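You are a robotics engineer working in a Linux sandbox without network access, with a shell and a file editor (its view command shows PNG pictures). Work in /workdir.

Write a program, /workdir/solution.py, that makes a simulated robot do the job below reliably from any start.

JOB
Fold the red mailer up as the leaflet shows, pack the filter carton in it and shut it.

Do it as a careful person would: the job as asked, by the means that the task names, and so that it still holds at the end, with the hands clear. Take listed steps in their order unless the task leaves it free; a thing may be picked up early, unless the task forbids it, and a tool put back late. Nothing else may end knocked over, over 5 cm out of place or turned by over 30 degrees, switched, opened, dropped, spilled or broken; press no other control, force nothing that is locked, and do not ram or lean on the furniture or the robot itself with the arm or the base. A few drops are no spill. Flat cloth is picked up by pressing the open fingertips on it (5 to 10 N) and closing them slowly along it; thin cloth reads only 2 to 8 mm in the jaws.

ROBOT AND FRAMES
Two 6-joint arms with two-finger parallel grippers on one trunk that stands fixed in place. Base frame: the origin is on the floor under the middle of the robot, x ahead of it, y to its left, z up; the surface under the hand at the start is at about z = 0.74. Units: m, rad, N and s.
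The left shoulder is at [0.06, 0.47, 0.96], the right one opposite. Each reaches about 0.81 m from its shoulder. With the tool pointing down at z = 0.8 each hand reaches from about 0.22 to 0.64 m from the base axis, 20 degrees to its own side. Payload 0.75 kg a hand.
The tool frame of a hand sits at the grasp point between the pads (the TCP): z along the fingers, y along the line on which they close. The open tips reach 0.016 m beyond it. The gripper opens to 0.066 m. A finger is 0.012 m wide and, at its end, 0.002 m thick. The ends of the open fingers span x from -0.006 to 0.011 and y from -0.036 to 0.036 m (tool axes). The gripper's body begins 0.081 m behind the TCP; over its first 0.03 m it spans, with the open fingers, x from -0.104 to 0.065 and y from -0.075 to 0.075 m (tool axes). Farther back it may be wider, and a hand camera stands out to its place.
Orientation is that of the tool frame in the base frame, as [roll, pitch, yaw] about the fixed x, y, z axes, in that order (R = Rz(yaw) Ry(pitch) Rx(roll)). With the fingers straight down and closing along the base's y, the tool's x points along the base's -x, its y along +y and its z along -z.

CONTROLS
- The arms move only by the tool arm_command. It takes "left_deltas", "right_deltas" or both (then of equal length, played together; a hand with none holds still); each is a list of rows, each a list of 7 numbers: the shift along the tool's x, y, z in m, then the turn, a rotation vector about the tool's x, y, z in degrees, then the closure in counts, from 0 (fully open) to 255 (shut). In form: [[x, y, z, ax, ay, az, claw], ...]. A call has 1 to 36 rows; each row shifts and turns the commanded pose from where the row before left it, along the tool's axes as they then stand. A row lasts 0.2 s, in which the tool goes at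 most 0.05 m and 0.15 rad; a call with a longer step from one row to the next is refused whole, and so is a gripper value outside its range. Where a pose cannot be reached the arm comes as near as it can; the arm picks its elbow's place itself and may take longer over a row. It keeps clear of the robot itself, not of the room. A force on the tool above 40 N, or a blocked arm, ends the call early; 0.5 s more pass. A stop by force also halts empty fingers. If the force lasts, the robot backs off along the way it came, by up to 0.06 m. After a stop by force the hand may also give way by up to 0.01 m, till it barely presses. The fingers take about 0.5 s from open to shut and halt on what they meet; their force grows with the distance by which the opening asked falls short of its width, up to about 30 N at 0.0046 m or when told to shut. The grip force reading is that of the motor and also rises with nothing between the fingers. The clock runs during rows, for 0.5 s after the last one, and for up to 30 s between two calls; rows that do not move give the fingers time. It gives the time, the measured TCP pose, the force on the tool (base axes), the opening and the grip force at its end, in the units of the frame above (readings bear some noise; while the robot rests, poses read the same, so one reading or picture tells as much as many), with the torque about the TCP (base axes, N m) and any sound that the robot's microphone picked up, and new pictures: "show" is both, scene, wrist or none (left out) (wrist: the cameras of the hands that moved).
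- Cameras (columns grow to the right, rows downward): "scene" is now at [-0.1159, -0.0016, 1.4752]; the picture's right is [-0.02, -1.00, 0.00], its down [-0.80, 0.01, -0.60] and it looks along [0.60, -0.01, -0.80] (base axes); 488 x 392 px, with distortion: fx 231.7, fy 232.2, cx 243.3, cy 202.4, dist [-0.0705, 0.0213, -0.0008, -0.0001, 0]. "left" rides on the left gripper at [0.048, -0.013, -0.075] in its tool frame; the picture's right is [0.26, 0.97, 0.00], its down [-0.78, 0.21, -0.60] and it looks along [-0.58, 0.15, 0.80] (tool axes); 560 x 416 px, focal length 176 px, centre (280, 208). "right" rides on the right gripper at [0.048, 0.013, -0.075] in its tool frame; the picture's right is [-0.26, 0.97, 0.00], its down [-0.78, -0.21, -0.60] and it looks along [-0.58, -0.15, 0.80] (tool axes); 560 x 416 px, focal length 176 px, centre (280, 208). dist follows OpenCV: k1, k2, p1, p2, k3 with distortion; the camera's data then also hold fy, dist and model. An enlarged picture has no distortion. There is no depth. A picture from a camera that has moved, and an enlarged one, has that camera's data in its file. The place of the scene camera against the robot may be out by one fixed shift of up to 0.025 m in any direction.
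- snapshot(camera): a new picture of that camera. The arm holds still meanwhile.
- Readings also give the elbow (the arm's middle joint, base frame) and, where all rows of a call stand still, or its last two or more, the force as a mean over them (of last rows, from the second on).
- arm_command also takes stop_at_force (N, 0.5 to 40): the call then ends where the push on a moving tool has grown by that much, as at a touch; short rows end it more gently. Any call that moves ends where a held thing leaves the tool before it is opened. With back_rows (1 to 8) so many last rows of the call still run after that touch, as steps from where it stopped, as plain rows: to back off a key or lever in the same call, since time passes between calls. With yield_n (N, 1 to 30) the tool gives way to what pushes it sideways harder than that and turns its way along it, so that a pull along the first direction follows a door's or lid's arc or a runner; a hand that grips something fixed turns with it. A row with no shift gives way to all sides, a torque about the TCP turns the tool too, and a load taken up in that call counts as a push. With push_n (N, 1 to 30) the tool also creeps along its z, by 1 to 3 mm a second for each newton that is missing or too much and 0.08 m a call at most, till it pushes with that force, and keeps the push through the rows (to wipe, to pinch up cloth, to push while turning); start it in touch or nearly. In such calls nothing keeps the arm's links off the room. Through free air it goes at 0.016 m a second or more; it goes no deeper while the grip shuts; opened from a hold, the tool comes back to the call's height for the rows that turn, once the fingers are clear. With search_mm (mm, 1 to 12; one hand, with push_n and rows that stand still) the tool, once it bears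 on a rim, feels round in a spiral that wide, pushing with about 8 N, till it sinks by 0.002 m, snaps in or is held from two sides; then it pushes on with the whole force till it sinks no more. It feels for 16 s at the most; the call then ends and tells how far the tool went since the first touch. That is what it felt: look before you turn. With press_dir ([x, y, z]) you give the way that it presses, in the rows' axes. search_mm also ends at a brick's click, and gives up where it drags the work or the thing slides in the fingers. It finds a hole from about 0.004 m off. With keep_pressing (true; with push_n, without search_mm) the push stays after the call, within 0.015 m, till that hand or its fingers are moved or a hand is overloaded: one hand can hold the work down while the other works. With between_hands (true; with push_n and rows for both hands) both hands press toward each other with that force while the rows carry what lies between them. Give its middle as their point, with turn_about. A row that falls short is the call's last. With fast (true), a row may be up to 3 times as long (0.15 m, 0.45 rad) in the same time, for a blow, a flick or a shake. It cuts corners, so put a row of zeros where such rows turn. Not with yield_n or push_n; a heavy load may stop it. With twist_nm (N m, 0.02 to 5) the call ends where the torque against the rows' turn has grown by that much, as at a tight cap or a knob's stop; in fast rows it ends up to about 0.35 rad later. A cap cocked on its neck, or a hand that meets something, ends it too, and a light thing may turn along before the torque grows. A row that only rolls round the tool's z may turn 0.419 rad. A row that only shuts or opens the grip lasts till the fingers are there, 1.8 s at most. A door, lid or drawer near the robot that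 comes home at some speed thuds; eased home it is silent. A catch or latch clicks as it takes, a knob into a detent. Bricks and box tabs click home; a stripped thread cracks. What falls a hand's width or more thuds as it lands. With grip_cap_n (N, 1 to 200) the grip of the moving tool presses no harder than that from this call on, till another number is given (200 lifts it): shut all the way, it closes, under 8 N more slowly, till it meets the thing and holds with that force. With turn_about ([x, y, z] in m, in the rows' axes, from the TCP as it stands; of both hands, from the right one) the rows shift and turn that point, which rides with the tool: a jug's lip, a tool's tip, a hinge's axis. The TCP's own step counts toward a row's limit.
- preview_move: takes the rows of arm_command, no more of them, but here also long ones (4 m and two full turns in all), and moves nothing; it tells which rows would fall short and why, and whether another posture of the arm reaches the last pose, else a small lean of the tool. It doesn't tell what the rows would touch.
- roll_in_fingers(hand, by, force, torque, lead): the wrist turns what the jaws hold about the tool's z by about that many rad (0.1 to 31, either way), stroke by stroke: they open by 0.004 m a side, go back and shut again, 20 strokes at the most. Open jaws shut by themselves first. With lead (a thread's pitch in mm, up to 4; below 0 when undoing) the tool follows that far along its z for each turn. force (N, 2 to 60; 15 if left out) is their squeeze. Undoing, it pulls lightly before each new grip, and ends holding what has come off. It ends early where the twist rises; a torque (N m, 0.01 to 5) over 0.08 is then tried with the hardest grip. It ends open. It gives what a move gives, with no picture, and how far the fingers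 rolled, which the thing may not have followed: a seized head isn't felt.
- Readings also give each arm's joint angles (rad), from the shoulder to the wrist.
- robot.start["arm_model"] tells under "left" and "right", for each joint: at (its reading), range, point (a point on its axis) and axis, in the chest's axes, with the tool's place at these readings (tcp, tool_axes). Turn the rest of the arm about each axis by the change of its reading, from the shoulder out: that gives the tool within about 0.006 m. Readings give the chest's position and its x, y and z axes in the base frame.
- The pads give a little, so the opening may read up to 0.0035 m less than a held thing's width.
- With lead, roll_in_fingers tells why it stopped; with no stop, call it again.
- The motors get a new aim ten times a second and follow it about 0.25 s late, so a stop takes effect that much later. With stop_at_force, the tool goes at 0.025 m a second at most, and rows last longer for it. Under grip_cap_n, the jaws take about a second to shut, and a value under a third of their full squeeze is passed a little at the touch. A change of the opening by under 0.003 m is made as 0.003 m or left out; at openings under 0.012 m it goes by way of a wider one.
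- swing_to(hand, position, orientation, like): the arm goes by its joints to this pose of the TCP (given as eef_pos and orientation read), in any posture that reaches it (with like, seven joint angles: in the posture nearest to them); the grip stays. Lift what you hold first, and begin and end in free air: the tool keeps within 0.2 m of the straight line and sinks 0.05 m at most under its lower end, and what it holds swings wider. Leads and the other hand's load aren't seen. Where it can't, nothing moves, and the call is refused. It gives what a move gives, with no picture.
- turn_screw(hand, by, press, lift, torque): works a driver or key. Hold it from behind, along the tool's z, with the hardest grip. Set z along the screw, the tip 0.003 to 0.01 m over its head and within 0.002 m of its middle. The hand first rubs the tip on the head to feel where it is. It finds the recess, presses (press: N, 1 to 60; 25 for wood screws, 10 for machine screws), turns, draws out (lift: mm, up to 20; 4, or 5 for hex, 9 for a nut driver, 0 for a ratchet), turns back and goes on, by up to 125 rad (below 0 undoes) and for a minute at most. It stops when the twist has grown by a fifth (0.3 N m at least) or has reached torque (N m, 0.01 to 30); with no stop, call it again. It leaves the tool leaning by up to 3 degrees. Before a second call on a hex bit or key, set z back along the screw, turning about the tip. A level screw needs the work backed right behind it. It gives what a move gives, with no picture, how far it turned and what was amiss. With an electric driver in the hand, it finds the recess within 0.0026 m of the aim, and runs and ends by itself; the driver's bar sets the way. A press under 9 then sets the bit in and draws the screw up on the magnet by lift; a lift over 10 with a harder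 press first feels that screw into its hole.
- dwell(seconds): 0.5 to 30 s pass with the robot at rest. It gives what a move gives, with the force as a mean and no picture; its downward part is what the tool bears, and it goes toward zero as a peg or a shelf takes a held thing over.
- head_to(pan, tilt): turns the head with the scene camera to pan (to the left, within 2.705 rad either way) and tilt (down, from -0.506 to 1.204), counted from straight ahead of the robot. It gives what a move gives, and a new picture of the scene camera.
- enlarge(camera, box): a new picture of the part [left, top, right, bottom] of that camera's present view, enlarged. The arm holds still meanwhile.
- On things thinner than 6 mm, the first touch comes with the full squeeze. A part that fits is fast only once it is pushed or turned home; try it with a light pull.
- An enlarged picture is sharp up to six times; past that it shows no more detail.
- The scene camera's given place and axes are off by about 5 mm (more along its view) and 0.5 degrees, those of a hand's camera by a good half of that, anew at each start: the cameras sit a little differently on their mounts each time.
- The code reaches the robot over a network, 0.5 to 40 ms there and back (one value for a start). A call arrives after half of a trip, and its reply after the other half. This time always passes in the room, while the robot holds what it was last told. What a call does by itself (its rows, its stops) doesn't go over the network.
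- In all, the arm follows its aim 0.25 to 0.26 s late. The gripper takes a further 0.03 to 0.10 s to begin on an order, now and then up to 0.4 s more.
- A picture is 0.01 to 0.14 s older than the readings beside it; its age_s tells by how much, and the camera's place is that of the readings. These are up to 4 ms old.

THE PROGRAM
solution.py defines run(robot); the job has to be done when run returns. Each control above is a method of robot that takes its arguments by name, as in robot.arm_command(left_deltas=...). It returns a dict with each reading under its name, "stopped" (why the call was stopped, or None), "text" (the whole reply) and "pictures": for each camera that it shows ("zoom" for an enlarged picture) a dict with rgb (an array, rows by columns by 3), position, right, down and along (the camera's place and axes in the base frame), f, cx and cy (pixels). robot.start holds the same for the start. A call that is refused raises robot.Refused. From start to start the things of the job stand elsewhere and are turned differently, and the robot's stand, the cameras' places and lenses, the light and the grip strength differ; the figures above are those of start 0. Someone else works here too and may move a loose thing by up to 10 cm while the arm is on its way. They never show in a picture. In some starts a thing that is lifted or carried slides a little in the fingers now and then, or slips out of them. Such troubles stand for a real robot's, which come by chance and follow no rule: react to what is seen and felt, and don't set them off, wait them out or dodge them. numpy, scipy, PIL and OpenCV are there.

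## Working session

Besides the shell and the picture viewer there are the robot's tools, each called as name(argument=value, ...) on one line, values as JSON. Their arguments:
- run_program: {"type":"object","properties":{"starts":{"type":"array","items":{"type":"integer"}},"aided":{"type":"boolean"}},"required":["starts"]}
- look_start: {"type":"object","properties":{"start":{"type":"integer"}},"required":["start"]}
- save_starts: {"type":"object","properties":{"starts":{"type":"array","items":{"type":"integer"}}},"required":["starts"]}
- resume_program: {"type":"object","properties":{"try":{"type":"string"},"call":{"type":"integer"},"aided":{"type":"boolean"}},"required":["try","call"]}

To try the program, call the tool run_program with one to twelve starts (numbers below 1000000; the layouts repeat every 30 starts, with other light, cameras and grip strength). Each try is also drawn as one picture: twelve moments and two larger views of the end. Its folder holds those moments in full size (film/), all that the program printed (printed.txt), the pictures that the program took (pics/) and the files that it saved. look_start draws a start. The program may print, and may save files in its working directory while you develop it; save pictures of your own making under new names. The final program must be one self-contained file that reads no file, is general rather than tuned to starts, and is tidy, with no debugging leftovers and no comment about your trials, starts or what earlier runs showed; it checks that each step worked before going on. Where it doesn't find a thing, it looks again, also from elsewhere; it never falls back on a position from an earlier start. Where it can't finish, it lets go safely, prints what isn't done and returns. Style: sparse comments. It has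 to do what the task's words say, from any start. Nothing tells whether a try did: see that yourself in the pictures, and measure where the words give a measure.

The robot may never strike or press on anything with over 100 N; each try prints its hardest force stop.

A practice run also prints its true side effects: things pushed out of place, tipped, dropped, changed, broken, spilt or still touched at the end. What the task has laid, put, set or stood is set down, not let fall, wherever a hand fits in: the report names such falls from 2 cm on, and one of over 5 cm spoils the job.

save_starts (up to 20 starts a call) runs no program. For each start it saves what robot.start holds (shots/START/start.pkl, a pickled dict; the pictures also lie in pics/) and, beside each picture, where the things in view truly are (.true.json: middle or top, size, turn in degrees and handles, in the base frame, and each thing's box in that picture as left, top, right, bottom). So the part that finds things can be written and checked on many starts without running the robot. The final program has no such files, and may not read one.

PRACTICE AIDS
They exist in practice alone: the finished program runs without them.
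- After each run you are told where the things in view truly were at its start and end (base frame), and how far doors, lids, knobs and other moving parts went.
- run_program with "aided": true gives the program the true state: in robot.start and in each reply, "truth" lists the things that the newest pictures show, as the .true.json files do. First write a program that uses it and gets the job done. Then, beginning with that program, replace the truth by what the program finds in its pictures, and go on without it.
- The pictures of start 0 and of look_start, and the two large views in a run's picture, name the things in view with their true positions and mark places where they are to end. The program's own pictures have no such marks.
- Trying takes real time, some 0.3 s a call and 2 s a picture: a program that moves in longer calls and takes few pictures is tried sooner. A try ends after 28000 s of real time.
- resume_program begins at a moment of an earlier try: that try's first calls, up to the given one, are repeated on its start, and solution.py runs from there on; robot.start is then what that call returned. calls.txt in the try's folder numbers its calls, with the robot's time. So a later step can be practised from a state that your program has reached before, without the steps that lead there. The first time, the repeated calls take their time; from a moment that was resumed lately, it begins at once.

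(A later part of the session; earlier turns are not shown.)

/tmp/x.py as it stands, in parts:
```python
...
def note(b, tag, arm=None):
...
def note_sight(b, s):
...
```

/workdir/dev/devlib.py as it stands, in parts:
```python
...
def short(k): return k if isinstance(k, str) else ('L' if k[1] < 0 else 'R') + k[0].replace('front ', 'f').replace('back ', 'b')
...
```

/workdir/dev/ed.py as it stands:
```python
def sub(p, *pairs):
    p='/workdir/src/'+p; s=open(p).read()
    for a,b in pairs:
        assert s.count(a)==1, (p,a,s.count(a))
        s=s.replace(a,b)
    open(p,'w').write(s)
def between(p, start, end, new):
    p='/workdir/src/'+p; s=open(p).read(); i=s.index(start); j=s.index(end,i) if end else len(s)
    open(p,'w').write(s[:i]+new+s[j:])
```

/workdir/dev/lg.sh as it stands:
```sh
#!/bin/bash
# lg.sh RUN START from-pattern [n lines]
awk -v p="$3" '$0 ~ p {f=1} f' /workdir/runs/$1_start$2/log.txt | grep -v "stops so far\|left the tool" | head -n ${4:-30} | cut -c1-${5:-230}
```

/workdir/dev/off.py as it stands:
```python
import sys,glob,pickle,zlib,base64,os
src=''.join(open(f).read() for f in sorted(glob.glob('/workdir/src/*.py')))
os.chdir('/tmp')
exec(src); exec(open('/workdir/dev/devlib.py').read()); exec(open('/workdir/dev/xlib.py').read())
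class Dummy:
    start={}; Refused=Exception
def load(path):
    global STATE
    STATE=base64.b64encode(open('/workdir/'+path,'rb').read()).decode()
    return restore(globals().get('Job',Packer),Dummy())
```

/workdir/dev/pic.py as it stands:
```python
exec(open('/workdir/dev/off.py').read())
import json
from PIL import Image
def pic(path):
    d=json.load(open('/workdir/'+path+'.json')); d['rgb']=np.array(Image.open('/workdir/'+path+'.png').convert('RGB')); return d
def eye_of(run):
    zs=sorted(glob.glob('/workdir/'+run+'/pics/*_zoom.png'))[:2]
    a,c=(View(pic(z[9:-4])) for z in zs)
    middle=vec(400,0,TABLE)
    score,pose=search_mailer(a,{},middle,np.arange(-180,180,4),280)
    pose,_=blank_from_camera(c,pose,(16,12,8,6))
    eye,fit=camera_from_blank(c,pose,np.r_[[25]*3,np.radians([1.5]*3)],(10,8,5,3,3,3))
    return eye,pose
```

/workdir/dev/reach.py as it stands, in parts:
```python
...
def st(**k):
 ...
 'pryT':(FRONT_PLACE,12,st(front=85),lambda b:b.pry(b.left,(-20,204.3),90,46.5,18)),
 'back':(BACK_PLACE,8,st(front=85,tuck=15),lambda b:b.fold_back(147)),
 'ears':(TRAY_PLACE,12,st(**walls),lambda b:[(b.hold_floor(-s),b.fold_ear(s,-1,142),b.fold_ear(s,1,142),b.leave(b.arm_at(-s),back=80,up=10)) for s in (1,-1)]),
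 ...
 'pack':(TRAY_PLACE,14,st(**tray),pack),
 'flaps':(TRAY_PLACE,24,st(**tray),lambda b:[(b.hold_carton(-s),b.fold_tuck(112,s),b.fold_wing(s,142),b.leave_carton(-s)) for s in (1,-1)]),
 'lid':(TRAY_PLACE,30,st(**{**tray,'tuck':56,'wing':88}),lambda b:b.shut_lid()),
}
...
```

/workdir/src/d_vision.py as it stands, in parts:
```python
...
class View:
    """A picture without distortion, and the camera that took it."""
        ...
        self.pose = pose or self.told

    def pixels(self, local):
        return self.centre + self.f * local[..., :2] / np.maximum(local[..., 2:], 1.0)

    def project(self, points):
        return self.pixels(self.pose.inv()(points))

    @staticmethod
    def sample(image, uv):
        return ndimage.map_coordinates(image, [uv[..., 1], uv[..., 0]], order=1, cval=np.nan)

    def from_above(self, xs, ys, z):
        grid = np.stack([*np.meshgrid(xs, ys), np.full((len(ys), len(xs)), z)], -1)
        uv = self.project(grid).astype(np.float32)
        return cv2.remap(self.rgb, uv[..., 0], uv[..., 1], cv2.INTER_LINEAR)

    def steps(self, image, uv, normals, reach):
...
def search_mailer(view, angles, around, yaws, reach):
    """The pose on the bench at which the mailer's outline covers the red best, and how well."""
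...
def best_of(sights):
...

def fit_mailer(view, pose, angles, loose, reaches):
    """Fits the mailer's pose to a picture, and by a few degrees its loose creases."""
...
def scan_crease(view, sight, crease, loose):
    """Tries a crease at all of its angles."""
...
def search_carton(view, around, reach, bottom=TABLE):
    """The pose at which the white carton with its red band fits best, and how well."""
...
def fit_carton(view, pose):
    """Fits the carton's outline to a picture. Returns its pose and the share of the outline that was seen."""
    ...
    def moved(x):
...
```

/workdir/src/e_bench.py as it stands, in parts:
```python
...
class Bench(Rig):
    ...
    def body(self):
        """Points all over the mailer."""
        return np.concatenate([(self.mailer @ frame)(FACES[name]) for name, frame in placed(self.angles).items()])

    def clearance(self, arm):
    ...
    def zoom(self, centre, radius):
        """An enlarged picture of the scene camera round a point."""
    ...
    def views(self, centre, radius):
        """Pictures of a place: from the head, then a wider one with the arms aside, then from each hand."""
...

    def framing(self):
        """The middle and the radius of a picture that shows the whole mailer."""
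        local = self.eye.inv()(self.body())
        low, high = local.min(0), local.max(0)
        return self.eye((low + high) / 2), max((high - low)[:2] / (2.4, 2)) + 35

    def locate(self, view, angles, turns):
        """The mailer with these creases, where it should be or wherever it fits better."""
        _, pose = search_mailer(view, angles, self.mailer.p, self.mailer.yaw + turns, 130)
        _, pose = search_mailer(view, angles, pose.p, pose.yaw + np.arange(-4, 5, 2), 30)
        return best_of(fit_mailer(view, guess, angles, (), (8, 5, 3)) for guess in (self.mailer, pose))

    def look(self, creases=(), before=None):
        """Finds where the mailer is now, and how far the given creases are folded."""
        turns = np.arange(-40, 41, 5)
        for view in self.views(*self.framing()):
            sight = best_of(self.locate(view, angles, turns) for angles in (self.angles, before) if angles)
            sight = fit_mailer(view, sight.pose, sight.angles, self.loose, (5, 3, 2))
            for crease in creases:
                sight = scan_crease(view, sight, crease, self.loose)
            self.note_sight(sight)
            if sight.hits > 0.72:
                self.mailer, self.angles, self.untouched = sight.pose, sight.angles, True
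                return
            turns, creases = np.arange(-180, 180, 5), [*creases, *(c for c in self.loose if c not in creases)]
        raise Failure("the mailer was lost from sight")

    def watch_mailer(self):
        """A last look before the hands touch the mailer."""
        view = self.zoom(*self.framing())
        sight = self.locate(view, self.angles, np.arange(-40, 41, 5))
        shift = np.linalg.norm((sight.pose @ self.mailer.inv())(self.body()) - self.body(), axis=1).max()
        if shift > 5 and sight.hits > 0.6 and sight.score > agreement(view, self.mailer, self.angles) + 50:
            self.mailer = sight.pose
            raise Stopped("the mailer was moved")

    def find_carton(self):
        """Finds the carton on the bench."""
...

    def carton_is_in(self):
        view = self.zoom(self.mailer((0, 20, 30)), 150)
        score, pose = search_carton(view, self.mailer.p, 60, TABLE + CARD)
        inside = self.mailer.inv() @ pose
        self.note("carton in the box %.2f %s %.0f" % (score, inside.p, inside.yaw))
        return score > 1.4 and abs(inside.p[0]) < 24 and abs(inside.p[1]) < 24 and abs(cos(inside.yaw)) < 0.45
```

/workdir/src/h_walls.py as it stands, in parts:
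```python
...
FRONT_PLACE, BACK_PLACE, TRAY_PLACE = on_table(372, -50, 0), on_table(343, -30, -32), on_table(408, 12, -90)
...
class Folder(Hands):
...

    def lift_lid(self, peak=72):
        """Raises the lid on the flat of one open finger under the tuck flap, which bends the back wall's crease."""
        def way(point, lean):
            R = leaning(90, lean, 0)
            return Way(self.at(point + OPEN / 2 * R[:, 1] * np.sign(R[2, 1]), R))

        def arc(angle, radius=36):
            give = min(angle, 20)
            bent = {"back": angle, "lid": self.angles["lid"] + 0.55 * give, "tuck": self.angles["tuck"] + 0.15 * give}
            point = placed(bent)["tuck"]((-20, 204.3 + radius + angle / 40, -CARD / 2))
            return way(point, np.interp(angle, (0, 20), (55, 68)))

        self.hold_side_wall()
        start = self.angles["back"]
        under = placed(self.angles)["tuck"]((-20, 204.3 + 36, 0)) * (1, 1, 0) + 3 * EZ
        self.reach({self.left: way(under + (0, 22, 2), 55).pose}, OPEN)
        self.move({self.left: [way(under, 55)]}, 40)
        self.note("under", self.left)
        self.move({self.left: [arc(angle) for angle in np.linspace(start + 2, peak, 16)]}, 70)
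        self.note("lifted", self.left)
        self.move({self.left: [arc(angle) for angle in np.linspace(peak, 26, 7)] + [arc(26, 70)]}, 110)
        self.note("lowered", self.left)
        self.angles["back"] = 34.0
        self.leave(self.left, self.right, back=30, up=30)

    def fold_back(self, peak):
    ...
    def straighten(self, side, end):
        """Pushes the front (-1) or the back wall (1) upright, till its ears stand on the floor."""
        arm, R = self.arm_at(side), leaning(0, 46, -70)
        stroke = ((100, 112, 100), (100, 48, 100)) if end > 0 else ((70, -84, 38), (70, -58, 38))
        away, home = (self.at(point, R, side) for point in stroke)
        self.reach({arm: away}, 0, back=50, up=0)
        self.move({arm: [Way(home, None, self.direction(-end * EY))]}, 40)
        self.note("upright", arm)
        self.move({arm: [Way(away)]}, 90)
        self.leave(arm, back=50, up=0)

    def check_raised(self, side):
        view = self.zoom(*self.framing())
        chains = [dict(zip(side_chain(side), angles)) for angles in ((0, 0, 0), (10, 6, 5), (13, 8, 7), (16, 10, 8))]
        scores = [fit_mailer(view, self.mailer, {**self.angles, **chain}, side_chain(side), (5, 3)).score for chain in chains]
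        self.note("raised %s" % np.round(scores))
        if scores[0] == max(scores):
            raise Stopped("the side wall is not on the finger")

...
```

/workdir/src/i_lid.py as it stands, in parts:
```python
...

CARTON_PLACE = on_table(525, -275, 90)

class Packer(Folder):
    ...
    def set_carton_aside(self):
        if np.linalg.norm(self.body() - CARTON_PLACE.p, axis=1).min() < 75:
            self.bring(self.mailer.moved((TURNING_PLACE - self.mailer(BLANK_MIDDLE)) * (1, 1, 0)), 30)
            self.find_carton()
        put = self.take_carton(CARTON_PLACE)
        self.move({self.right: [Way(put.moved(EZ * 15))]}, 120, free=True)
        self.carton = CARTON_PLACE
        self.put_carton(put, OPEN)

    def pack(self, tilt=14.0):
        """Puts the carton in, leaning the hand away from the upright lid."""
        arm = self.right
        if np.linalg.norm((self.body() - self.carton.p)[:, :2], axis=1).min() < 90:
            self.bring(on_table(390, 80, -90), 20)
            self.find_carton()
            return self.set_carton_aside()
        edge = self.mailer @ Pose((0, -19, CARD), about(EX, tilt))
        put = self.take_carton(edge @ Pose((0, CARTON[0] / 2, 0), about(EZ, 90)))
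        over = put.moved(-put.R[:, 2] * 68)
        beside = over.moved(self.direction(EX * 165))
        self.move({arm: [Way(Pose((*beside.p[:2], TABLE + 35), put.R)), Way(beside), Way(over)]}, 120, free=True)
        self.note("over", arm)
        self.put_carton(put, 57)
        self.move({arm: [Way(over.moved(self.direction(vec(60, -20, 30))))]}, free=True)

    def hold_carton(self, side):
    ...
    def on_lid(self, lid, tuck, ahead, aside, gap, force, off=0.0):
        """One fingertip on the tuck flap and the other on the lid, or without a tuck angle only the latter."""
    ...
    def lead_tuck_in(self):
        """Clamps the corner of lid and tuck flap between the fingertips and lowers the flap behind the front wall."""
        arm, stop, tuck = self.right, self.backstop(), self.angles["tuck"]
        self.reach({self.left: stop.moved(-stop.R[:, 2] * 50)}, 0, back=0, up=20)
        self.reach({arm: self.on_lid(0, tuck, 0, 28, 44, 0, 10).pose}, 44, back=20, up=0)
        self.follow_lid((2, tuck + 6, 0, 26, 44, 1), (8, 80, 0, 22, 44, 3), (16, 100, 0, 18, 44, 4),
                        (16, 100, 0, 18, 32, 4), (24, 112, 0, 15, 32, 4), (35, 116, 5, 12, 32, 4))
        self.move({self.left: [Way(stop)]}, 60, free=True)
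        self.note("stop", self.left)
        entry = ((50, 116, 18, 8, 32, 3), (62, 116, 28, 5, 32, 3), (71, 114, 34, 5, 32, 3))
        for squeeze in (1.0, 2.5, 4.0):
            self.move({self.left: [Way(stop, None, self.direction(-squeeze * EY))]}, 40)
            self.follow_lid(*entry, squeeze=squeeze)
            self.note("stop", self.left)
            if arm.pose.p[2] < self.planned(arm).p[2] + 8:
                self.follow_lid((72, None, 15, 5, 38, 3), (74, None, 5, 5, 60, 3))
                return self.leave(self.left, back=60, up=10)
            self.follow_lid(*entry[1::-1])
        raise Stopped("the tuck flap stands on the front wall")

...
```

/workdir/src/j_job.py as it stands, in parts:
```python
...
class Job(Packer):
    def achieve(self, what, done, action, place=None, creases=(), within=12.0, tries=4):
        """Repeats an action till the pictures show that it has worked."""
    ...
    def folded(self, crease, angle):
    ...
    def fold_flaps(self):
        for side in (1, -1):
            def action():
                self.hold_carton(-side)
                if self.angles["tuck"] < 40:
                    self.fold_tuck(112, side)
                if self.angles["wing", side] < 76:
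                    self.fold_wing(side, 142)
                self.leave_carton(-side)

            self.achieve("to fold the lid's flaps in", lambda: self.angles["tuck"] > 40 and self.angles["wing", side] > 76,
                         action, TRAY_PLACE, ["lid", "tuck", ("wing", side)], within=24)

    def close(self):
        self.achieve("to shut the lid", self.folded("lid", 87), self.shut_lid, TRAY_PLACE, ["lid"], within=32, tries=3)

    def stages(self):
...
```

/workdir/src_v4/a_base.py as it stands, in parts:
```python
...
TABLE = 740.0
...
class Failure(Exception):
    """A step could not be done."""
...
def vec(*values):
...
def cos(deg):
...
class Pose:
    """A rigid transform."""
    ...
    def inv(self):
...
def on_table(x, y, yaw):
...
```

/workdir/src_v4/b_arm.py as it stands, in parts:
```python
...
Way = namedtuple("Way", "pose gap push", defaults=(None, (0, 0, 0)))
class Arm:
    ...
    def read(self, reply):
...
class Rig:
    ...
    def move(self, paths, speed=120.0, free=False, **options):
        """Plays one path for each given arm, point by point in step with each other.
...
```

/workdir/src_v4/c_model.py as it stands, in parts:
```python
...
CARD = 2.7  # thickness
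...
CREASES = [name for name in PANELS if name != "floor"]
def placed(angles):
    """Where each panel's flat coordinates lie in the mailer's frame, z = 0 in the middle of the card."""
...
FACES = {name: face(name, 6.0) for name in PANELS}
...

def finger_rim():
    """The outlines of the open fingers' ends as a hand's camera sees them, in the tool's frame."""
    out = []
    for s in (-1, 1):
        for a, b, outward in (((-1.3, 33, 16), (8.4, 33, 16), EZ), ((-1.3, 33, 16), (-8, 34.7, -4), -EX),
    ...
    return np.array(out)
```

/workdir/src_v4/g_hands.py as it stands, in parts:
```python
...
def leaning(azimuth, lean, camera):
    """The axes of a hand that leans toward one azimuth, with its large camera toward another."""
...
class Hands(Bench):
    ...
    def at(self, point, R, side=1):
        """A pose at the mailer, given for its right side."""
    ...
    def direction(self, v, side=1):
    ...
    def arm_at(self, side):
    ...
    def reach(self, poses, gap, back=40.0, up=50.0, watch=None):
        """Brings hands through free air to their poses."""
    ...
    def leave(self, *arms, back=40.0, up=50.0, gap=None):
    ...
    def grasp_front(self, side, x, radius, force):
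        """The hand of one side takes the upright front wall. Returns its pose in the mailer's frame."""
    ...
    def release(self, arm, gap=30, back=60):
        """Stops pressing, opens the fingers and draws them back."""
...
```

View /workdir/runs/057_start35/pics/365_zoom.png

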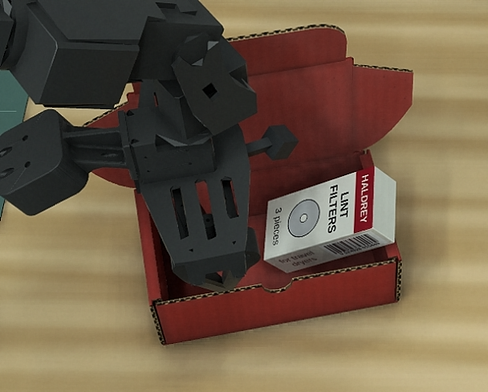

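```bash
cd /workdir && grep -h "carton in the box" runs/05[468]_start*/log.txt | sed 's/.*box //; s/ *|.*//' | sort | tr '\n' ';' | cut -c1-3500; cat > dev/t2.py <<'EOF'
exec(open('/workdir/dev/pic.py').read())
eye,pose=eye_of('runs/057_start35')
tray={**dict.fromkeys(CREASES,0.0),'front':89,'back':89,'tuck':12}
for s in (-1,1): tray.update({('front ear',s):89,('back ear',s):89,('outer',s):90,('top',s):82,('inner',s):97})
for n in (362,363,371,373):
    v=View(pic('runs/057_start35/pics/%d_zoom'%n),eye)
    _,p=search_mailer(v,tray,TRAY_PLACE.p,np.arange(-120,-60,3),100)
    s=fit_mailer(v,p,tray,(),(8,5,3))
    for bottom in (CARD,25):
        sc,c=search_carton(v,s.pose.p,60,TABLE+bottom); i=s.pose.inv()@c
        print(n,s.pose.p,round(s.pose.yaw),round(s.hits,2),bottom,round(sc,2),i.p,round(i.yaw), round(fit_carton(v,c)[1],2))
EOF
python3 dev/t2.py
```

```text
0.35 [ 59.9 -20.2   2.7] 42;0.35 [-60.5 -57.    2.7] 12;0.35 [60.  -7.7  2.7] 30;0.36 [ 50.  -25.    2.7] 72;0.36 [ 50.1 -14.7   2.7] 72;0.36 [-39.9 -27.6   2.7] -54;0.36 [-40.  -30.    2.7] -54;0.36 [-42.4 -25.2   2.7] -78;0.36 [-59.3 -60.7   2.7] 13;0.36 [60.1 -6.7  2.7] 31;0.37 [ 45.3 -19.3   2.7] 79;0.37 [ 45.3 -29.5   2.7] 73;0.37 [ 50.1 -22.4   2.7] 78;0.37 [ 60.2 -37.2   2.7] 42;0.37 [ 60.7 -33.8   2.7] 49;0.37 [-39.8 -32.8   2.7] -60;0.37 [-42.4 -22.7   2.7] -72;0.37 [59.9 -8.   2.7] 30;0.38 [ 50.  -15.2   2.7] 78;0.38 [ 50.  -22.5   2.7] 78;0.38 [ 60.2 -11.6   2.7] 79;0.39 [60.  -2.6  2.7] 54;0.40 [60.   2.   2.7] 60;0.40 [60.  -0.1  2.7] 54;0.40 [60.  -2.   2.7] 54;1.95 [-0.1  7.5  2.7] -89;1.96 [-17.4  10.1   2.7] 90;1.96 [0.1 7.5 2.7] -91;1.97 [-2.5  7.5  2.7] -90;1.97 [-2.5  7.5  2.7] -90;1.98 [-19.9  10.3   2.7] 89;1.98 [-2.6 10.   2.7] 91;1.99 [-0.2  7.5  2.7] -89;1.99 [-17.5   7.5   2.7] 90;1.99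 [-2.5  7.5  2.7] -90;2.00 [-0.1 10.   2.7] -89;2.03 [ 0.  10.   2.7] 90;2.03 [-0.2 10.   2.7] 91;2.03 [-2.7  7.4  2.7] 92;2.03 [-2.8  9.9  2.7] 92;2.03 [-2.9  9.9  2.7] 92;2.05 [-5.   7.5  2.7] 90;2.06 [-2.8  9.9  2.7] 92;2.07 [-0.1  7.5  2.7] 91;2.07 [-2.5  7.5  2.7] 90;2.08 [-2.7  7.4  2.7] 91;2.09 [-4.8  7.6  2.7] 89;
362 [397.9  63.8 740. ] -78 0.67 2.7 1.59 [39.4 30.1  2.7] -24 0.15
362 [397.9  63.8 740. ] -78 0.67 25 1.58 [23.6  2.8 25. ] 96 0.28
363 [398.   63.8 740. ] -78 0.67 2.7 1.59 [29.6 19.4  2.7] 96 0.32
363 [398.   63.8 740. ] -78 0.67 25 1.59 [23.6  2.7 25. ] 96 0.3
371 [409.6  21.5 740. ] -89 0.61 2.7 1.56 [32.8 29.7  2.7] -19 0.12
371 [409.6  21.5 740. ] -89 0.61 25 1.53 [32.6 12.2 25. ] -19 0.14
373 [409.2  21.3 740. ] -89 0.62 2.7 0.49 [ 39.6 -42.9   2.7] -91 0.11
373 [409.2  21.3 740. ] -89 0.62 25 0.51 [59.9 -8.  25. ] 161 0.22
```

```bash
cd /workdir && python3 - <<'EOF'
exec(open('dev/ed.py').read())
between('e_bench.py','    def carton_is_in(self):',None,'''    def carton_at_mailer(self):
        """The carton's pose in the mailer's frame, or None if it isn't there, and whether it lies on the floor."""
        view = self.zoom(self.mailer((0, 20, 30)), 150)
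        score, pose = search_carton(view, self.mailer.p, 60, TABLE + CARD)
        inside = self.mailer.inv() @ pose
        self.note("carton in the box %.2f %s %.0f" % (score, inside.p, inside.yaw))
        if score < 1.2:
            return None, False
        return inside, np.abs(inside.p).max() < (45 if score > 1.8 else 24) and abs(cos(inside.yaw)) < 0.45
''')
sub('e_bench.py',('''    def locate(self, view, angles, turns):
        """The mailer with these creases, where it should be or wherever it fits better."""
        _, pose = search_mailer(view, angles, self.mailer.p, self.mailer.yaw + turns, 130)
''','''    def locate(self, view, angles):
        """The mailer with these creases, where it should be or wherever it fits better."""
        _, pose = search_mailer(view, angles, self.mailer.p, self.mailer.yaw + np.arange(-50, 51, 5), 130)
'''),('''        turns = np.arange(-40, 41, 5)
        for view in self.views(*self.framing()):
            sight = best_of(self.locate(view, angles, turns) for angles in (self.angles, before) if angles)
''','''        guesses = [self.angles] + ([before] if before else [])
        for view in self.views(*self.framing()):
            sight = best_of(self.locate(view, angles) for angles in guesses)
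'''),('''            self.note_sight(sight)
''','''            if sight.hits < 0.82:
                sight = best_of([sight] + [self.refit(view, sight, crease, by) for crease in creases for by in (-12, 12)])
            self.note_sight(sight)
'''),('''            turns, creases = np.arange(-180, 180, 5), [*creases, *(c for c in self.loose if c not in creases)]
''','''            guesses, creases = [*guesses, sight.angles], [*creases, *(c for c in self.loose if c not in creases)]
'''),('''    def look(self, creases''','''    def refit(self, view, sight, crease, by):
        found = self.locate(view, {**sight.angles, crease: sight.angles[crease] + by})
        return fit_mailer(view, found.pose, found.angles, self.loose, (5, 3, 2))

    def look(self, creases'''),('self.locate(view, self.angles, np.arange(-40, 41, 5))','self.locate(view, self.angles)'))
sub('i_lid.py',('''        over = put.moved(-put.R[:, 2] * 68)
''','''        over = put.moved(-put.R[:, 2] * 88)
'''),('''        self.note("over", arm)
''','''        self.note("over", arm)
        self.watch_mailer()
'''),('''        self.move({arm: [Way(over.moved(self.direction(vec(60, -20, 30))))]}, free=True)
''','''        self.move({arm: [Way(over.moved(self.direction(vec(60, -15, 10))))]}, free=True)

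    def nudge_carton(self, side):
        """Pushes the carton off a side wall on which its end has come to rest."""
        arm, R = self.arm_at(side), leaning(0, 40, -90)
        self.grasp_front(-side, 50, 30, 25)
        self.reach({arm: self.at((135, 5, 74), R, side)}, 0)
        self.move({arm: [Way(self.at(point, R, side)) for point in ((95, 5, 68), (64, 5, 62))]}, 30)
        self.note("nudged", arm)
        self.leave(arm)
        self.release(self.arm_at(-side))
'''))
sub('j_job.py',('''            self.find_carton()
            self.pack()

        self.achieve("to pack the carton", self.carton_is_in, action, TRAY_PLACE, within=14, tries=6)
''','''            inside, flat = self.carton_at_mailer()
            if inside is None:
                self.find_carton()
                self.pack()
            elif not flat:
                self.nudge_carton(1 if inside.p[0] > 0 else -1)

        self.achieve("to pack the carton", lambda: self.carton_at_mailer()[1], action, TRAY_PLACE, within=14, tries=6)
'''))
EOF
cat > dev/t3.py <<'EOF'
exec(open('/workdir/dev/pic.py').read())
import time
b=load('runs/058_start22/ck_c351.pkl'); 
b.note_sight=lambda s: print('  seen',s.pose.p,round(s.pose.yaw),round(s.hits,2),round(s.score),{short(k):round(v) for k,v in s.angles.items() if k in('lid','tuck','back')})
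print(sorted(glob.glob('/workdir/runs/065_start22/pics/*.png')))
for n,mailer,upd in ((380,b.mailer,dict(lid=91,tuck=88)),(387,TRAY_PLACE,dict(lid=2,tuck=63))):
    fs=sorted(glob.glob('/workdir/runs/065_start22/pics/*_zoom.png'))
    f=[x for x in fs if int(os.path.basename(x)[:3]) in (n,n-351)][0]
    before=dict(b.angles); b.angles.update(upd); b.mailer=mailer
    b.views=lambda *a: [View(pic(f[9:-4]),b.eye)]*2
    t=time.time()
    try: b.look(['lid'] if n==380 else (),before if n==380 else None)
    except Failure as e: print(e)
    print(time.time()-t)
EOF
python3 dev/t3.py
```

```text
['/workdir/runs/065_start22/pics/405_zoom.png', '/workdir/runs/065_start22/pics/407_zoom.png', '/workdir/runs/065_start22/pics/435_zoom.png', '/workdir/runs/065_start22/pics/437_zoom.png', '/workdir/runs/065_start22/pics/442_zoom.png', '/workdir/runs/065_start22/pics/444_zoom.png', '/workdir/runs/065_start22/pics/447_zoom.png', '/workdir/runs/065_start22/pics/448_zoom.png']Traceback (most recent call last):
  File "/workdir/dev/t3.py", line 8, in <module>
    f=[x for x in fs if int(os.path.basename(x)[:3]) in (n,n-351)][0]
      ~~~~~~~~~~~~~~~~~~~~~~~~~~~~~~~~~~~~~~~~~~~~~~~~~~~~~~~~~~~~^^^
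IndexError: list index out of range
```

```bash
cd /workdir && sed -i 's/in (n,n-351)/in ({380:435,387:442}[n],)/' dev/t3.py && python3 dev/t3.py
```

```text
['/workdir/runs/065_start22/pics/405_zoom.png', '/workdir/runs/065_start22/pics/407_zoom.png', '/workdir/runs/065_start22/pics/435_zoom.png', '/workdir/runs/065_start22/pics/437_zoom.png', '/workdir/runs/065_start22/pics/442_zoom.png', '/workdir/runs/065_start22/pics/444_zoom.png', '/workdir/runs/065_start22/pics/447_zoom.png', '/workdir/runs/065_start22/pics/448_zoom.png']
  seen [314.4  -3.1 740. ] -84 0.78 8274 {'back': 86, 'lid': 2, 'tuck': 63}
2.253445863723755
  seen [446.8  11.9 740. ] -85 0.63 3127 {'back': 93, 'lid': 4, 'tuck': 62}
  seen [446.8  11.8 740. ] -85 0.85 3645 {'back': 97, 'lid': 3, 'tuck': 70}
9.786682605743408
```

View /workdir/runs/065_start22/pics/435_zoom.png

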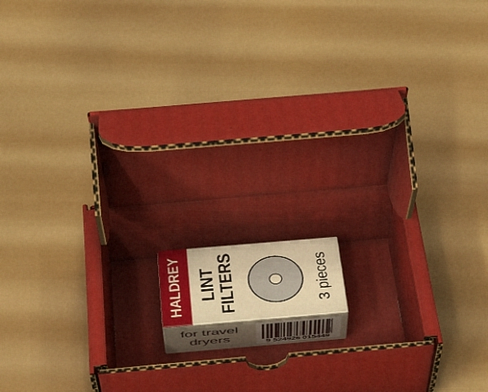

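```bash
cd /workdir && python3 - <<'EOF'
exec(open('dev/ed.py').read())
between('e_bench.py','    def refit(self','    def watch_mailer','''    def study(self, view, guesses, creases):
        sight = best_of(self.locate(view, angles) for angles in guesses)
        sight = fit_mailer(view, sight.pose, sight.angles, self.loose, (5, 3, 2))
        for crease in creases:
            sight = scan_crease(view, sight, crease, self.loose)
        self.note_sight(sight)
        return sight

    def look(self, creases=(), before=None):
        """Finds where the mailer is now, and how far the given creases are folded."""
        guesses = [self.angles] + ([before] if before else [])
        for view in self.views(*self.framing(self.body())):
            sight = self.study(view, guesses, creases)
            points = surface(sight.pose, sight.angles)
            if not view.covers(points):
                sight = self.study(self.zoom(*self.framing(points)), guesses, creases)
            if sight.hits > 0.72:
                self.mailer, self.angles, self.untouched = sight.pose, sight.angles, True
                return
            guesses, creases = [*guesses, sight.angles], [*creases, *(c for c in self.loose if c not in creases)]
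        raise Failure("the mailer was lost from sight")

''')
sub('e_bench.py',('''        """Points all over the mailer."""
        return np.concatenate([(self.mailer @ frame)(FACES[name]) for name, frame in placed(self.angles).items()])
''','''        return surface(self.mailer, self.angles)
'''),('''    def framing(self):
        """The middle and the radius of a picture that shows the whole mailer."""
        local = self.eye.inv()(self.body())
''','''    def framing(self, points):
        """The middle and the radius of a picture that shows all of the points."""
        local = self.eye.inv()(points)
'''),('        view = self.zoom(*self.framing())\n','        view = self.zoom(*self.framing(self.body()))\n'))
sub('h_walls.py',('self.framing()','self.framing(self.body())'))
sub('c_model.py',('''def finger_rim():''','''def surface(pose, angles):
    """Points all over the mailer."""
    return np.concatenate([(pose @ frame)(FACES[name]) for name, frame in placed(angles).items()])


def finger_rim():'''))
sub('d_vision.py',('''    @staticmethod
    def sample(''','''    def covers(self, points):
        uv = self.project(points)
        return np.all((uv > 0) & (uv < self.red.shape[::-1]))

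    @staticmethod
    def sample('''))
s=open('dev/reach.py').read()
s=s.replace("lambda b:b.fold_back(147)),","lambda b:b.lift_lid()),\n 'back2':(BACK_PLACE,9,st(front=85,tuck=15,back=30),lambda b:b.fold_back(147)),\n 'nudge':(TRAY_PLACE,14,st(**tray),lambda b:(b.nudge_carton(1),b.nudge_carton(-1))),")
open('dev/reach.py','w').write(s)
EOF
grep -n "framing" src/*.py; python3 dev/reach.py back back2 nudge pack lid
```

```text
src/e_bench.py:139:    def framing(self, points):
src/e_bench.py:162:        for view in self.views(*self.framing(self.body())):
src/e_bench.py:166:                sight = self.study(self.zoom(*self.framing(points)), guesses, creases)
src/e_bench.py:175:        view = self.zoom(*self.framing(self.body()))
src/h_walls.py:160:        view = self.zoom(*self.framing(self.body()))
('back', '<lambda>', 'l') 0.23 hi2 (2, array([-2.,  8.]), -3)
('back', '<lambda>', 'r') 0.24 hi2 (2, array([4., 7.]), 3)
('back', 'hold_side_wall', 'r') 0.12 hi2 (2, array([4., 7.]), 3)
('back', 'lift_lid', 'l') 0.13 hi2 (2, array([-2.,  8.]), -3)
('back', 'leave', 'r') 0.12 hi2 (2, array([4., 7.]), 3)
('back2', '<lambda>', 'l') 0.12 hi2 (13, array([ 3., -8.]), -4)
('back2', '<lambda>', 'r') 0.22 hi2 (2, array([7., 6.]), 4)
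('back2', 'hold_side_wall', 'r') 0.11 hi2 (2, array([7., 6.]), 4)
('back2', 'fold_back', 'l') 0.11 hi2 (13, array([ 3., -8.]), -4)
('back2', 'set_crease', 'l') 0.12 hi2 (13, array([ 3., -8.]), -4)
('back2', 'leave', 'l') 0.12 hi2 (13, array([ 3., -8.]), -4)
('back2', 'leave', 'r') 0.11 hi2 (2, array([7., 6.]), 4)
('nudge', '<lambda>', 'l') -0.08 lo6 (5, array([-11.,  -9.]), 6)
('nudge', '<lambda>', 'r') -0.08 lo6 (13, array([ 4., 13.]), -6)
('nudge', 'nudge_carton', 'r') -0.35 lo6 (25, array([10., 10.]), -6)
('nudge', 'leave', 'r') -0.24 hi6 (25, array([14., -3.]), -6)
('nudge', 'nudge_carton', 'l') -0.38 lo6 (5, array([-11.,  -9.]), 6)
('nudge', 'leave', 'l') -0.24 hi6 (5, array([14., -0.]), 6)
('pack', 'pack', 'r') 0.24 hi2 (25, array([ 3., 14.]), -6)
('pack', 'put_carton', 'r') 0.09 hi2 (25, array([ 3., 14.]), -6)
('lid', '<lambda>', 'r') -0.03 straight (18, array([-2., 30.]), 12)
('lid', '<lambda>', 'l') -0.16 hi2 (2, array([  2., -30.]), -12)
('lid', 'lead_tuck_in', 'l') -0.24 hi2 (2, array([  2., -30.]), -12)
('lid', 'lead_tuck_in', 'r') -0.03 straight (18, array([-2., 30.]), 12)
('lid', 'follow_lid', 'r') -0.03 straight (2, array([26., 15.]), 12)
('lid', 'leave', 'l') -0.24 hi2 (2, array([  2., -30.]), -12)
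('lid', 'leave', 'r') -0.03 straight (25, array([ 6., 29.]), -12)
```

```bash
cd /workdir && python3 - <<'EOF'
exec(open('dev/ed.py').read())
sub('i_lid.py',('arm, R = self.arm_at(side), leaning(0, 40, -90)','arm, R = self.arm_at(side), leaning(0, 46, -70)'))
s=open('dev/reach.py').read()
s=s.replace("'lid':(TRAY_PLACE,30,","'lid':(on_table(400,14,-89),20,").replace("'flaps':(TRAY_PLACE,24,","'flaps':(on_table(400,14,-89),18,")
open('dev/reach.py','w').write(s)
EOF
python3 dev/reach.py nudge flaps lid
```

```text
('flaps', '<lambda>', 'l') 0.22 hi6 (2, array([ -1., -18.]), -8)
('flaps', '<lambda>', 'r') 0.22 hi6 (13, array([14., 11.]), 8)
('flaps', 'fold_wing', 'r') 0.22 hi6 (13, array([14., 11.]), 8)
('flaps', 'set_crease', 'r') 0.22 sing (13, array([-3., 18.]), -8)
('flaps', 'fold_wing', 'l') 0.22 hi6 (2, array([ -1., -18.]), -8)
('lid', '<lambda>', 'l') 0.14 hi6 (2, array([  9., -18.]), 8)
('lid', '<lambda>', 'r') -0.02 straight (13, array([19.,  6.]), 8)
('lid', 'lead_tuck_in', 'l') 0.10 hi2 (18, array([ -2., -20.]), -8)
('lid', 'lead_tuck_in', 'r') -0.02 straight (13, array([19.,  6.]), 8)
('lid', 'follow_lid', 'r') -0.02 straight (13, array([19.,  6.]), 8)
('lid', 'leave', 'l') 0.10 hi2 (18, array([ -2., -20.]), -8)
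('lid', 'leave', 'r') 0.24 hi2 (25, array([ 6., 19.]), -8)
```

```bash
cd /workdir && python3 - <<'EOF'
exec(open('dev/ed.py').read())
sub('i_lid.py',('CARTON_PLACE = on_table(525, -275, 90)','CARTON_PLACE, LID_PLACE = on_table(525, -275, 90), on_table(399, 13, -90)'),
 ('self.on_lid(0, tuck, 0, 28, 44, 0, 10)','self.on_lid(0, tuck, 0, 31, 44, 0, 10)'),('(2, tuck + 6, 0, 26, 44, 1)','(2, tuck + 6, 0, 27, 44, 1)'))
sub('j_job.py',('action, TRAY_PLACE, ["lid", "tuck", ("wing", side)], within=24)','action, LID_PLACE, ["lid", "tuck", ("wing", side)], within=18)'),
 ('self.shut_lid, TRAY_PLACE, ["lid"], within=32, tries=3)','self.shut_lid, LID_PLACE, ["lid"], within=22, tries=3)'))
sub('h_walls.py',('def lift_lid(self, peak=72)','def lift_lid(self, peak=76)'))
EOF
python3 dev/reach.py back nudge lid
cat > dev/x2.py <<'EOF'
def experiment(b):
    plain = Job.take_carton; n = []
    def take_carton(b, target, depth=13.0):
        n.append(1)
        return plain(b, Pose(b.direction(vec(46, 0, 30) * (len(n) == 1))) @ target)
    Job.take_carton = take_carton
    stages(b, 7, 9)
EOF
./x.sh dev/x2.py runs/058_start22/ck_c297.pkl
```

```text
('back', '<lambda>', 'l') 0.18 hi2 (2, array([7., 4.]), -3)
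('back', '<lambda>', 'r') 0.24 hi2 (13, array([7., 4.]), 3)
('back', 'hold_side_wall', 'r') 0.12 hi2 (13, array([7., 4.]), 3)
('back', 'lift_lid', 'l') 0.09 hi2 (2, array([7., 4.]), -3)
('back', 'leave', 'r') 0.12 hi2 (13, array([7., 4.]), 3)
('lid', '<lambda>', 'l') 0.14 hi6 (2, array([  9., -18.]), 8)
('lid', '<lambda>', 'r') 0.22 straight (13, array([19.,  6.]), 8)
('lid', 'lead_tuck_in', 'l') 0.10 hi2 (18, array([ -2., -20.]), -8)
('lid', 'lead_tuck_in', 'r') 0.19 straight (13, array([19.,  6.]), 8)
('lid', 'follow_lid', 'r') 0.16 straight (13, array([19.,  6.]), 8)
('lid', 'leave', 'l') 0.10 hi2 (18, array([ -2., -20.]), -8)
('lid', 'leave', 'r') 0.24 hi2 (25, array([ 6., 19.]), -8)
resume at call 297
```

resume_program(try="058_start22", call=297, aided=true)

```text
start 22: the program ran to its end; ended at 886 s after 89 calls; force stops 0; side effects: none; picture: runs/066_start22/film.png
truly, at the start (base frame, m): red mailer middle [0.335, -0.034, 0.741], turned -96.0 degrees; filter carton middle [0.509, -0.244, 0.754], turned 13.0 degrees; red mailer inside top [0.339, -0.034, 0.743], turned -96.0 degrees; red mailer left outer wall middle [0.347, 0.08, 0.741], turned to -0.0 degrees (shut 90.0, open 0.0); red mailer left wall top middle [0.35, 0.11, 0.741], turned to -0.0 degrees (shut 90.0, open 0.0); red mailer left back ear middle [0.422, 0.065, 0.741], turned to 0.0 degrees (shut 90.0, open 0.0); red mailer left front ear middle [0.27, 0.081, 0.741], turned to -0.0 degrees (shut 90.0, open 0.0); red mailer back wall middle [0.413, -0.042, 0.741], turned to -0.0 degrees (shut 90.0, open 0.0); red mailer left inner wall middle [0.353, 0.139, 0.741], turned to -0.0 degrees (shut 90.0, open 0.0); red mailer front wall middle [0.258, -0.026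, 0.741], turned to 0.0 degrees (shut 90.0, open 0.0); red mailer left lid wing middle [0.499, 0.046, 0.741], turned to 0.0 degrees (shut 90.0, open 0.0); red mailer lid middle [0.489, -0.05, 0.741], turned to -0.0 degrees (shut 90.0, open 0.0); red mailer right outer wall middle [0.323, -0.148, 0.741], turned to -0.0 degrees (shut 90.0, open 0.0); red mailer right back ear middle [0.4, -0.148, 0.741], turned to 0.0 degrees (shut 90.0, open 0.0); red mailer right front ear middle [0.248, -0.133, 0.741], turned to -0.0 degrees (shut 90.0, open 0.0); red mailer right inner wall middle [0.317, -0.207, 0.741], turned to -0.0 degrees (shut 90.0, open 0.0)
truly, at the end (base frame, m): red mailer middle [0.385, 0.006, 0.741], turned -86.0 degrees; filter carton middle [0.381, -0.022, 0.757], turned 3.0 degrees; red mailer inside top [0.389, 0.007, 0.743], turned -86.0 degrees; red mailer left lid wing middle [0.431, 0.105, 0.845], turned to 8.2 degrees (shut 90.0, open 0.0); red mailer left wall top middle [0.379, 0.091, 0.795], turned to 83.6 degrees (shut 90.0, open 0.0); red mailer right lid wing middle [0.446, -0.086, 0.845], turned to 0.5 degrees (shut 90.0, open 0.0); red mailer right wall top middle [0.39, -0.079, 0.795], turned to 82.6 degrees (shut 90.0, open 0.0); red mailer left outer wall middle [0.379, 0.095, 0.768], turned to 89.5 degrees (shut 90.0, open 0.0); red mailer left inner wall middle [0.38, 0.088, 0.77], turned to 95.5 degrees (shut 90.0, open 0.0); red mailer right outer wall middle [0.39, -0.082, 0.768], turned to 89.5 degrees (shut 90.0, open 0.0); red mailer right inner wall middle [0.39, -0.075, 0.77], turned to 96.5 degrees (shut 90.0, open 0.0); red mailer left back ear middle [0.409, 0.093, 0.767], turned to 89.4 degrees (shut 90.0, open 0.0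); hair towel middle [0.426, 0.526, 0.763], its own corners [[0.406, 0.517, 0.745], [0.532, 0.429, 0.748], [0.517, 0.61, 0.745], [0.315, 0.662, 0.745]], 33% lying open; red mailer tuck flap middle [0.43, 0.009, 0.912], turned to 41.6 degrees (shut 90.0, open 0.0); red mailer lid middle [0.44, 0.01, 0.844], turned to -3.9 degrees (shut 90.0, open 0.0); red mailer front wall middle [0.334, 0.003, 0.768], turned to 90.2 degrees (shut 90.0, open 0.0)
truly, parts that move: red mailer left outer wall turns from 90 (shut) to 0 (open) degrees: -0 at the start, -0.1 to 90.3 on the way, 89.5 at the end; red mailer left wall top turns from 90 (shut) to 0 (open) degrees: -0 at the start, -0.1 to 92.4 on the way, 83.6 at the end; red mailer left back ear turns from 90 (shut) to 0 (open) degrees: 0 at the start, -14.2 to 146.9 on the way, 89.4 at the end; red mailer left front ear turns from 90 (shut) to 0 (open) degrees: -0 at the start, -0 to 89.4 on the way, 89.4 at the end; red mailer back wall turns from 90 (shut) to 0 (open) degrees: -0 at the start, -0 to 142.9 on the way, 89.7 at the end; red mailer left inner wall turns from 90 (shut) to 0 (open) degrees: -0 at the start, -0 to 95.5 on the way, 95.5 at the end; red mailer front wall turns from 90 (shut) to 0 (open) degrees: 0 at the start, 0 to 92.7 on the way, 90.2 at the end; red mailer left lid wing turns from 90 (shut) to 0 (open) degrees: 0 at the start, 0 to 23.9 on the way, 8.2 at the end
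GAVE UP 7 pack the carton the robot did not manage to pack the carton
```

```bash
cd /workdir && dev/lg.sh 066 22 'stage 7' 60 200 | grep -v "\] lid (\|tuck r\|released\|dwelt"
```

```text
#### stage 7 pack the carton
[298] carton in the box 0.38 [ 47.4 -17.6   2.7] 84  | d[-0.4 -0.5] 0 z1 t0 
[298] == to pack the carton  | d[-0.4 -0.5] 0 z1 t0 
[299] carton in the box 0.38 [ 50.  -15.2   2.7] 78  | d[-0.4 -0.5] 0 z1 t0 
[301] CARTON [ 521.  -277.9] 89 s2.02 h0.70 off[0.2 0.1] 0.2
[301] grips [97. 87. 91. 88.]  | d[-0.4 -0.5] 0 z1 t0 
[303] CARTON [ 521.3 -277.9] 89 s0.00 h0.69 off[0.2 0.4] 0.2
[305] took r [287.5 113.5  15.4] err[0.7 1.7 0.4] rot[0.2 0.  0.1] F[-2.1  4.  11.2] w49.0 | d[-0.4 -0.5] 0 z1 t0 
   JUMP 307 filter carton [0.501, -0.275, 0.765] 90.0 -> [0.422, -0.257, 0.771] 1.0 14 hands [[0.2851, 0.3071, 0.9551], [0.4164, -0.2569, 0.7891]]
   JUMP 308 filter carton [0.422, -0.257, 0.771] 1.0 -> [0.373, -0.032, 0.878] 0.0 14 hands [[0.2851, 0.3071, 0.9551], [0.3655, -0.0306, 0.8978]]
[308] over r [ 46.6 -18.8 140.2] err[0.6 0.9 1.5] rot[ 0.2  0.2 -0.2] F[ 6.5 -4.2 -0.7] w49.0 | d[-0.4 -0.5] 0 z1 t0 
   JUMP 310 filter carton [0.373, -0.032, 0.878] 0.0 -> [0.397, -0.027, 0.818] -1.0 15 hands [[0.2851, 0.307, 0.9551], [0.3902, -0.0252, 0.8368]]
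   JUMP 311 filter carton [0.397, -0.027, 0.818] -1.0 -> [0.399, -0.025, 0.804] -1.0 23 hands [[0.2851, 0.3071, 0.9551], [0.3922, -0.022, 0.8235]]
[311] down r [37.6  7.8 65.6] err[-8.4  6.2 12.3] rot[ 1.5  1.9 -0.2] F[-0.3 -0.1 12.2] w49.2 | d[-2.4  2.5] 1 z1 t0 back=86 lid=-18 tuck=81
   JUMP 312 red mailer [0.393, 0.015, 0.741] -89.0 -> [0.378, 0.011, 0.741] -88.0 0 hands [[0.2851, 0.307, 0.9551], [0.3687, -0.0308, 0.8725]]
   JUMP 312 filter carton [0.399, -0.025, 0.804] -1.0 -> [0.374, -0.029, 0.785] -7.0 37 hands [[0.2851, 0.307, 0.9551], [0.3687, -0.0308, 0.8725]]
[315] t729 SEEN [396.2   7. ] -88 h0.78 front=90 back=88 lid=-4 tuck=15 Louter=90 Lwing=9 Router=90 | off[ 0.1 -0.4] 0.5 TRUE tuck=42
[316] carton in the box 1.70 [38.  16.3  2.7] 106  | d[ 0.1 -0.4] 0 z1 t0 back=89 lid=-5 tuck=42
[316] == to pack the carton  | d[ 0.1 -0.4] 0 z1 t0 
[317] carton in the box 1.69 [38.  16.3  2.7] 106  | d[ 0.1 -0.4] 0 z1 t0 
[321] gripped l [-47.8 -51.5  28.4] err[ 2.2 -0.1 -3. ] rot[-0.3 -0.  -0.1] F[-3.2 -2.1  1.1] w2.2 | d[0.1 0.6] 0 z2 t0 
   JUMP 324 filter carton [0.375, -0.029, 0.784] -6.0 -> [0.375, -0.018, 0.757] 1.0 0 hands [[0.3251, 0.0647, 0.7796], [0.3926, -0.0698, 0.8165]]
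[324] nudged r [65.4  7.3 60.8] err[ 1.4  2.3 -1.2] rot[-0.1 -0.3 -0.4] F[ 4.4 -4.   2.5] w0.0 | d[1.1 0.6] 0 z1 t0 
[329] t760 SEEN [397.6   5.8] -88 h0.76 front=91 back=89 lid=-4 tuck=15 Louter=90 Lwing=9 Router=90 | off[-0.1 -0.7] -0.0 TRUE tuck=42
[330] carton in the box 1.77 [27.6  1.4  2.7] 88  | d[-0.1 -0.7] -0 z1 t0 
[330] == to pack the carton  | d[-0.1 -0.7] -0 z1 t0 
[331] carton in the box 1.76 [27.6  1.4  2.7] 88  | d[-0.1 -0.7] -0 z1 t0 
[335] gripped l [-47.9 -51.   31.1] err[ 2.1  0.2 -0.2] rot[ 0.2 -0.3  0.1] F[-3.2 -2.4  1. ] w1.9 | d[-0.   0.3] -0 z2 t0 
[338] nudged r [63.9  8.3 64. ] err[-0.1  3.3  2. ] rot[-0.1 -0.  -0.7] F[ 5.3 -3.5  2.7] w0.0 | d[1.  1.2] 1 z1 t0 
[343] t792 SEEN [399.7   4.9] -87 h0.75 front=91 back=89 lid=-4 tuck=15 Louter=90 Lwing=9 Router=90 | off[ 0.  -0.9] 0.4 TRUE tuck=42
[344] carton in the box 1.75 [27.3 -3.9  2.7] 87  | d[ 0.  -0.9] 0 z1 t0 
[344] == to pack the carton  | d[ 0.  -0.9] 0 z1 t0 
[345] carton in the box 1.75 [27.3 -3.9  2.7] 87  | d[ 0.  -0.9] 0 z1 t0 
[349] gripped l [-48.2 -51.2  31.5] err[1.8 0.  0.1] rot[ 0.  -0.   0.1] F[-3.4 -1.9  0.1] w1.9 | d[0.1 0.1] 0 z2 t0 
[352] nudged r [64.1  7.8 62.9] err[0.1 2.8 0.9] rot[ 0.2  0.  -0.4] F[ 4.8 -3.7  2.4] w0.0 | d[1.1 1.1] 1 z1 t0 
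[357] t823 SEEN [401.7   4.2] -86 h0.76 front=91 back=89 lid=-4 tuck=15 Louter=90 Lwing=9 Router=90 | off[ 0.3 -0.9] 0.6 TRUE tuck=42
[358] carton in the box 1.74 [27.4 -1.7  2.7] 86  | d[ 0.3 -0.9] 1 z1 t0 
[358] == to pack the carton  | d[ 0.3 -0.9] 1 z1 t0 
[359] carton in the box 1.74 [27.6  0.8  2.7] 86  | d[ 0.3 -0.9] 1 z1 t0 
[363] gripped l [-48.2 -51.   30.4] err[ 1.8  0.2 -1. ] rot[ 0.   0.  -0.1] F[-1.3 -0.   0.8] w1.9 | d[0.3 0.1] -0 z2 t0 front=90
[366] nudged r [64.5  7.5 63.7] err[0.5 2.5 1.7] rot[ 0.2  0.2 -0.5] F[ 4.3 -3.7  2.2] w0.0 | d[0.4 1.1] 1 z2 t0 
[371] t854 SEEN [403.2   3.5] -86 h0.76 front=91 back=89 lid=-4 tuck=15 Louter=90 Lwing=9 Router=90 | off[-0.4 -0.4] 0.3 TRUE tuck=42
[372] carton in the box 1.73 [27.6  0.6  2.7] 86  | d[-0.4 -0.4] 0 z1 t0 
[372] == to pack the carton  | d[-0.4 -0.4] 0 z1 t0 
[373] carton in the box 1.73 [27.6  0.6  2.7] 86  | d[-0.4 -0.4] 0 z1 t0 
[377] gripped l [-46.6 -52.1  29.6] err[ 3.4 -1.  -1.7] rot[ 0.1 -0.3 -0.4] F[-0.7 -0.9  1. ] w1.9 | d[ 0.6 -1.4] -1 z2 t0 
[380] nudged r [65.1  6.8 63.5] err[1.1 1.8 1.5] rot[ 0.   0.1 -0.7] F[ 4.9 -4.2  2.8] w0.0 | d[ 0.6 -0.4] 0 z1 t0 
[385] t885 SEEN [403.5   2.2] -86 h0.75 front=91 back=89 lid=-4 tuck=15 Louter=90 Lwing=9 Router=90 | off[ 0.3 -0.7] 0.5 TRUE tuck=42
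[386] carton in the box 1.74 [27.6  0.7  2.7] 86  | d[ 0.3 -0.7] 1 z1 t0 
GAVE UP the robot did not manage to pack the carton
== checkpoint fail at call 386, t=885.2
done: calls 386 real 259
```

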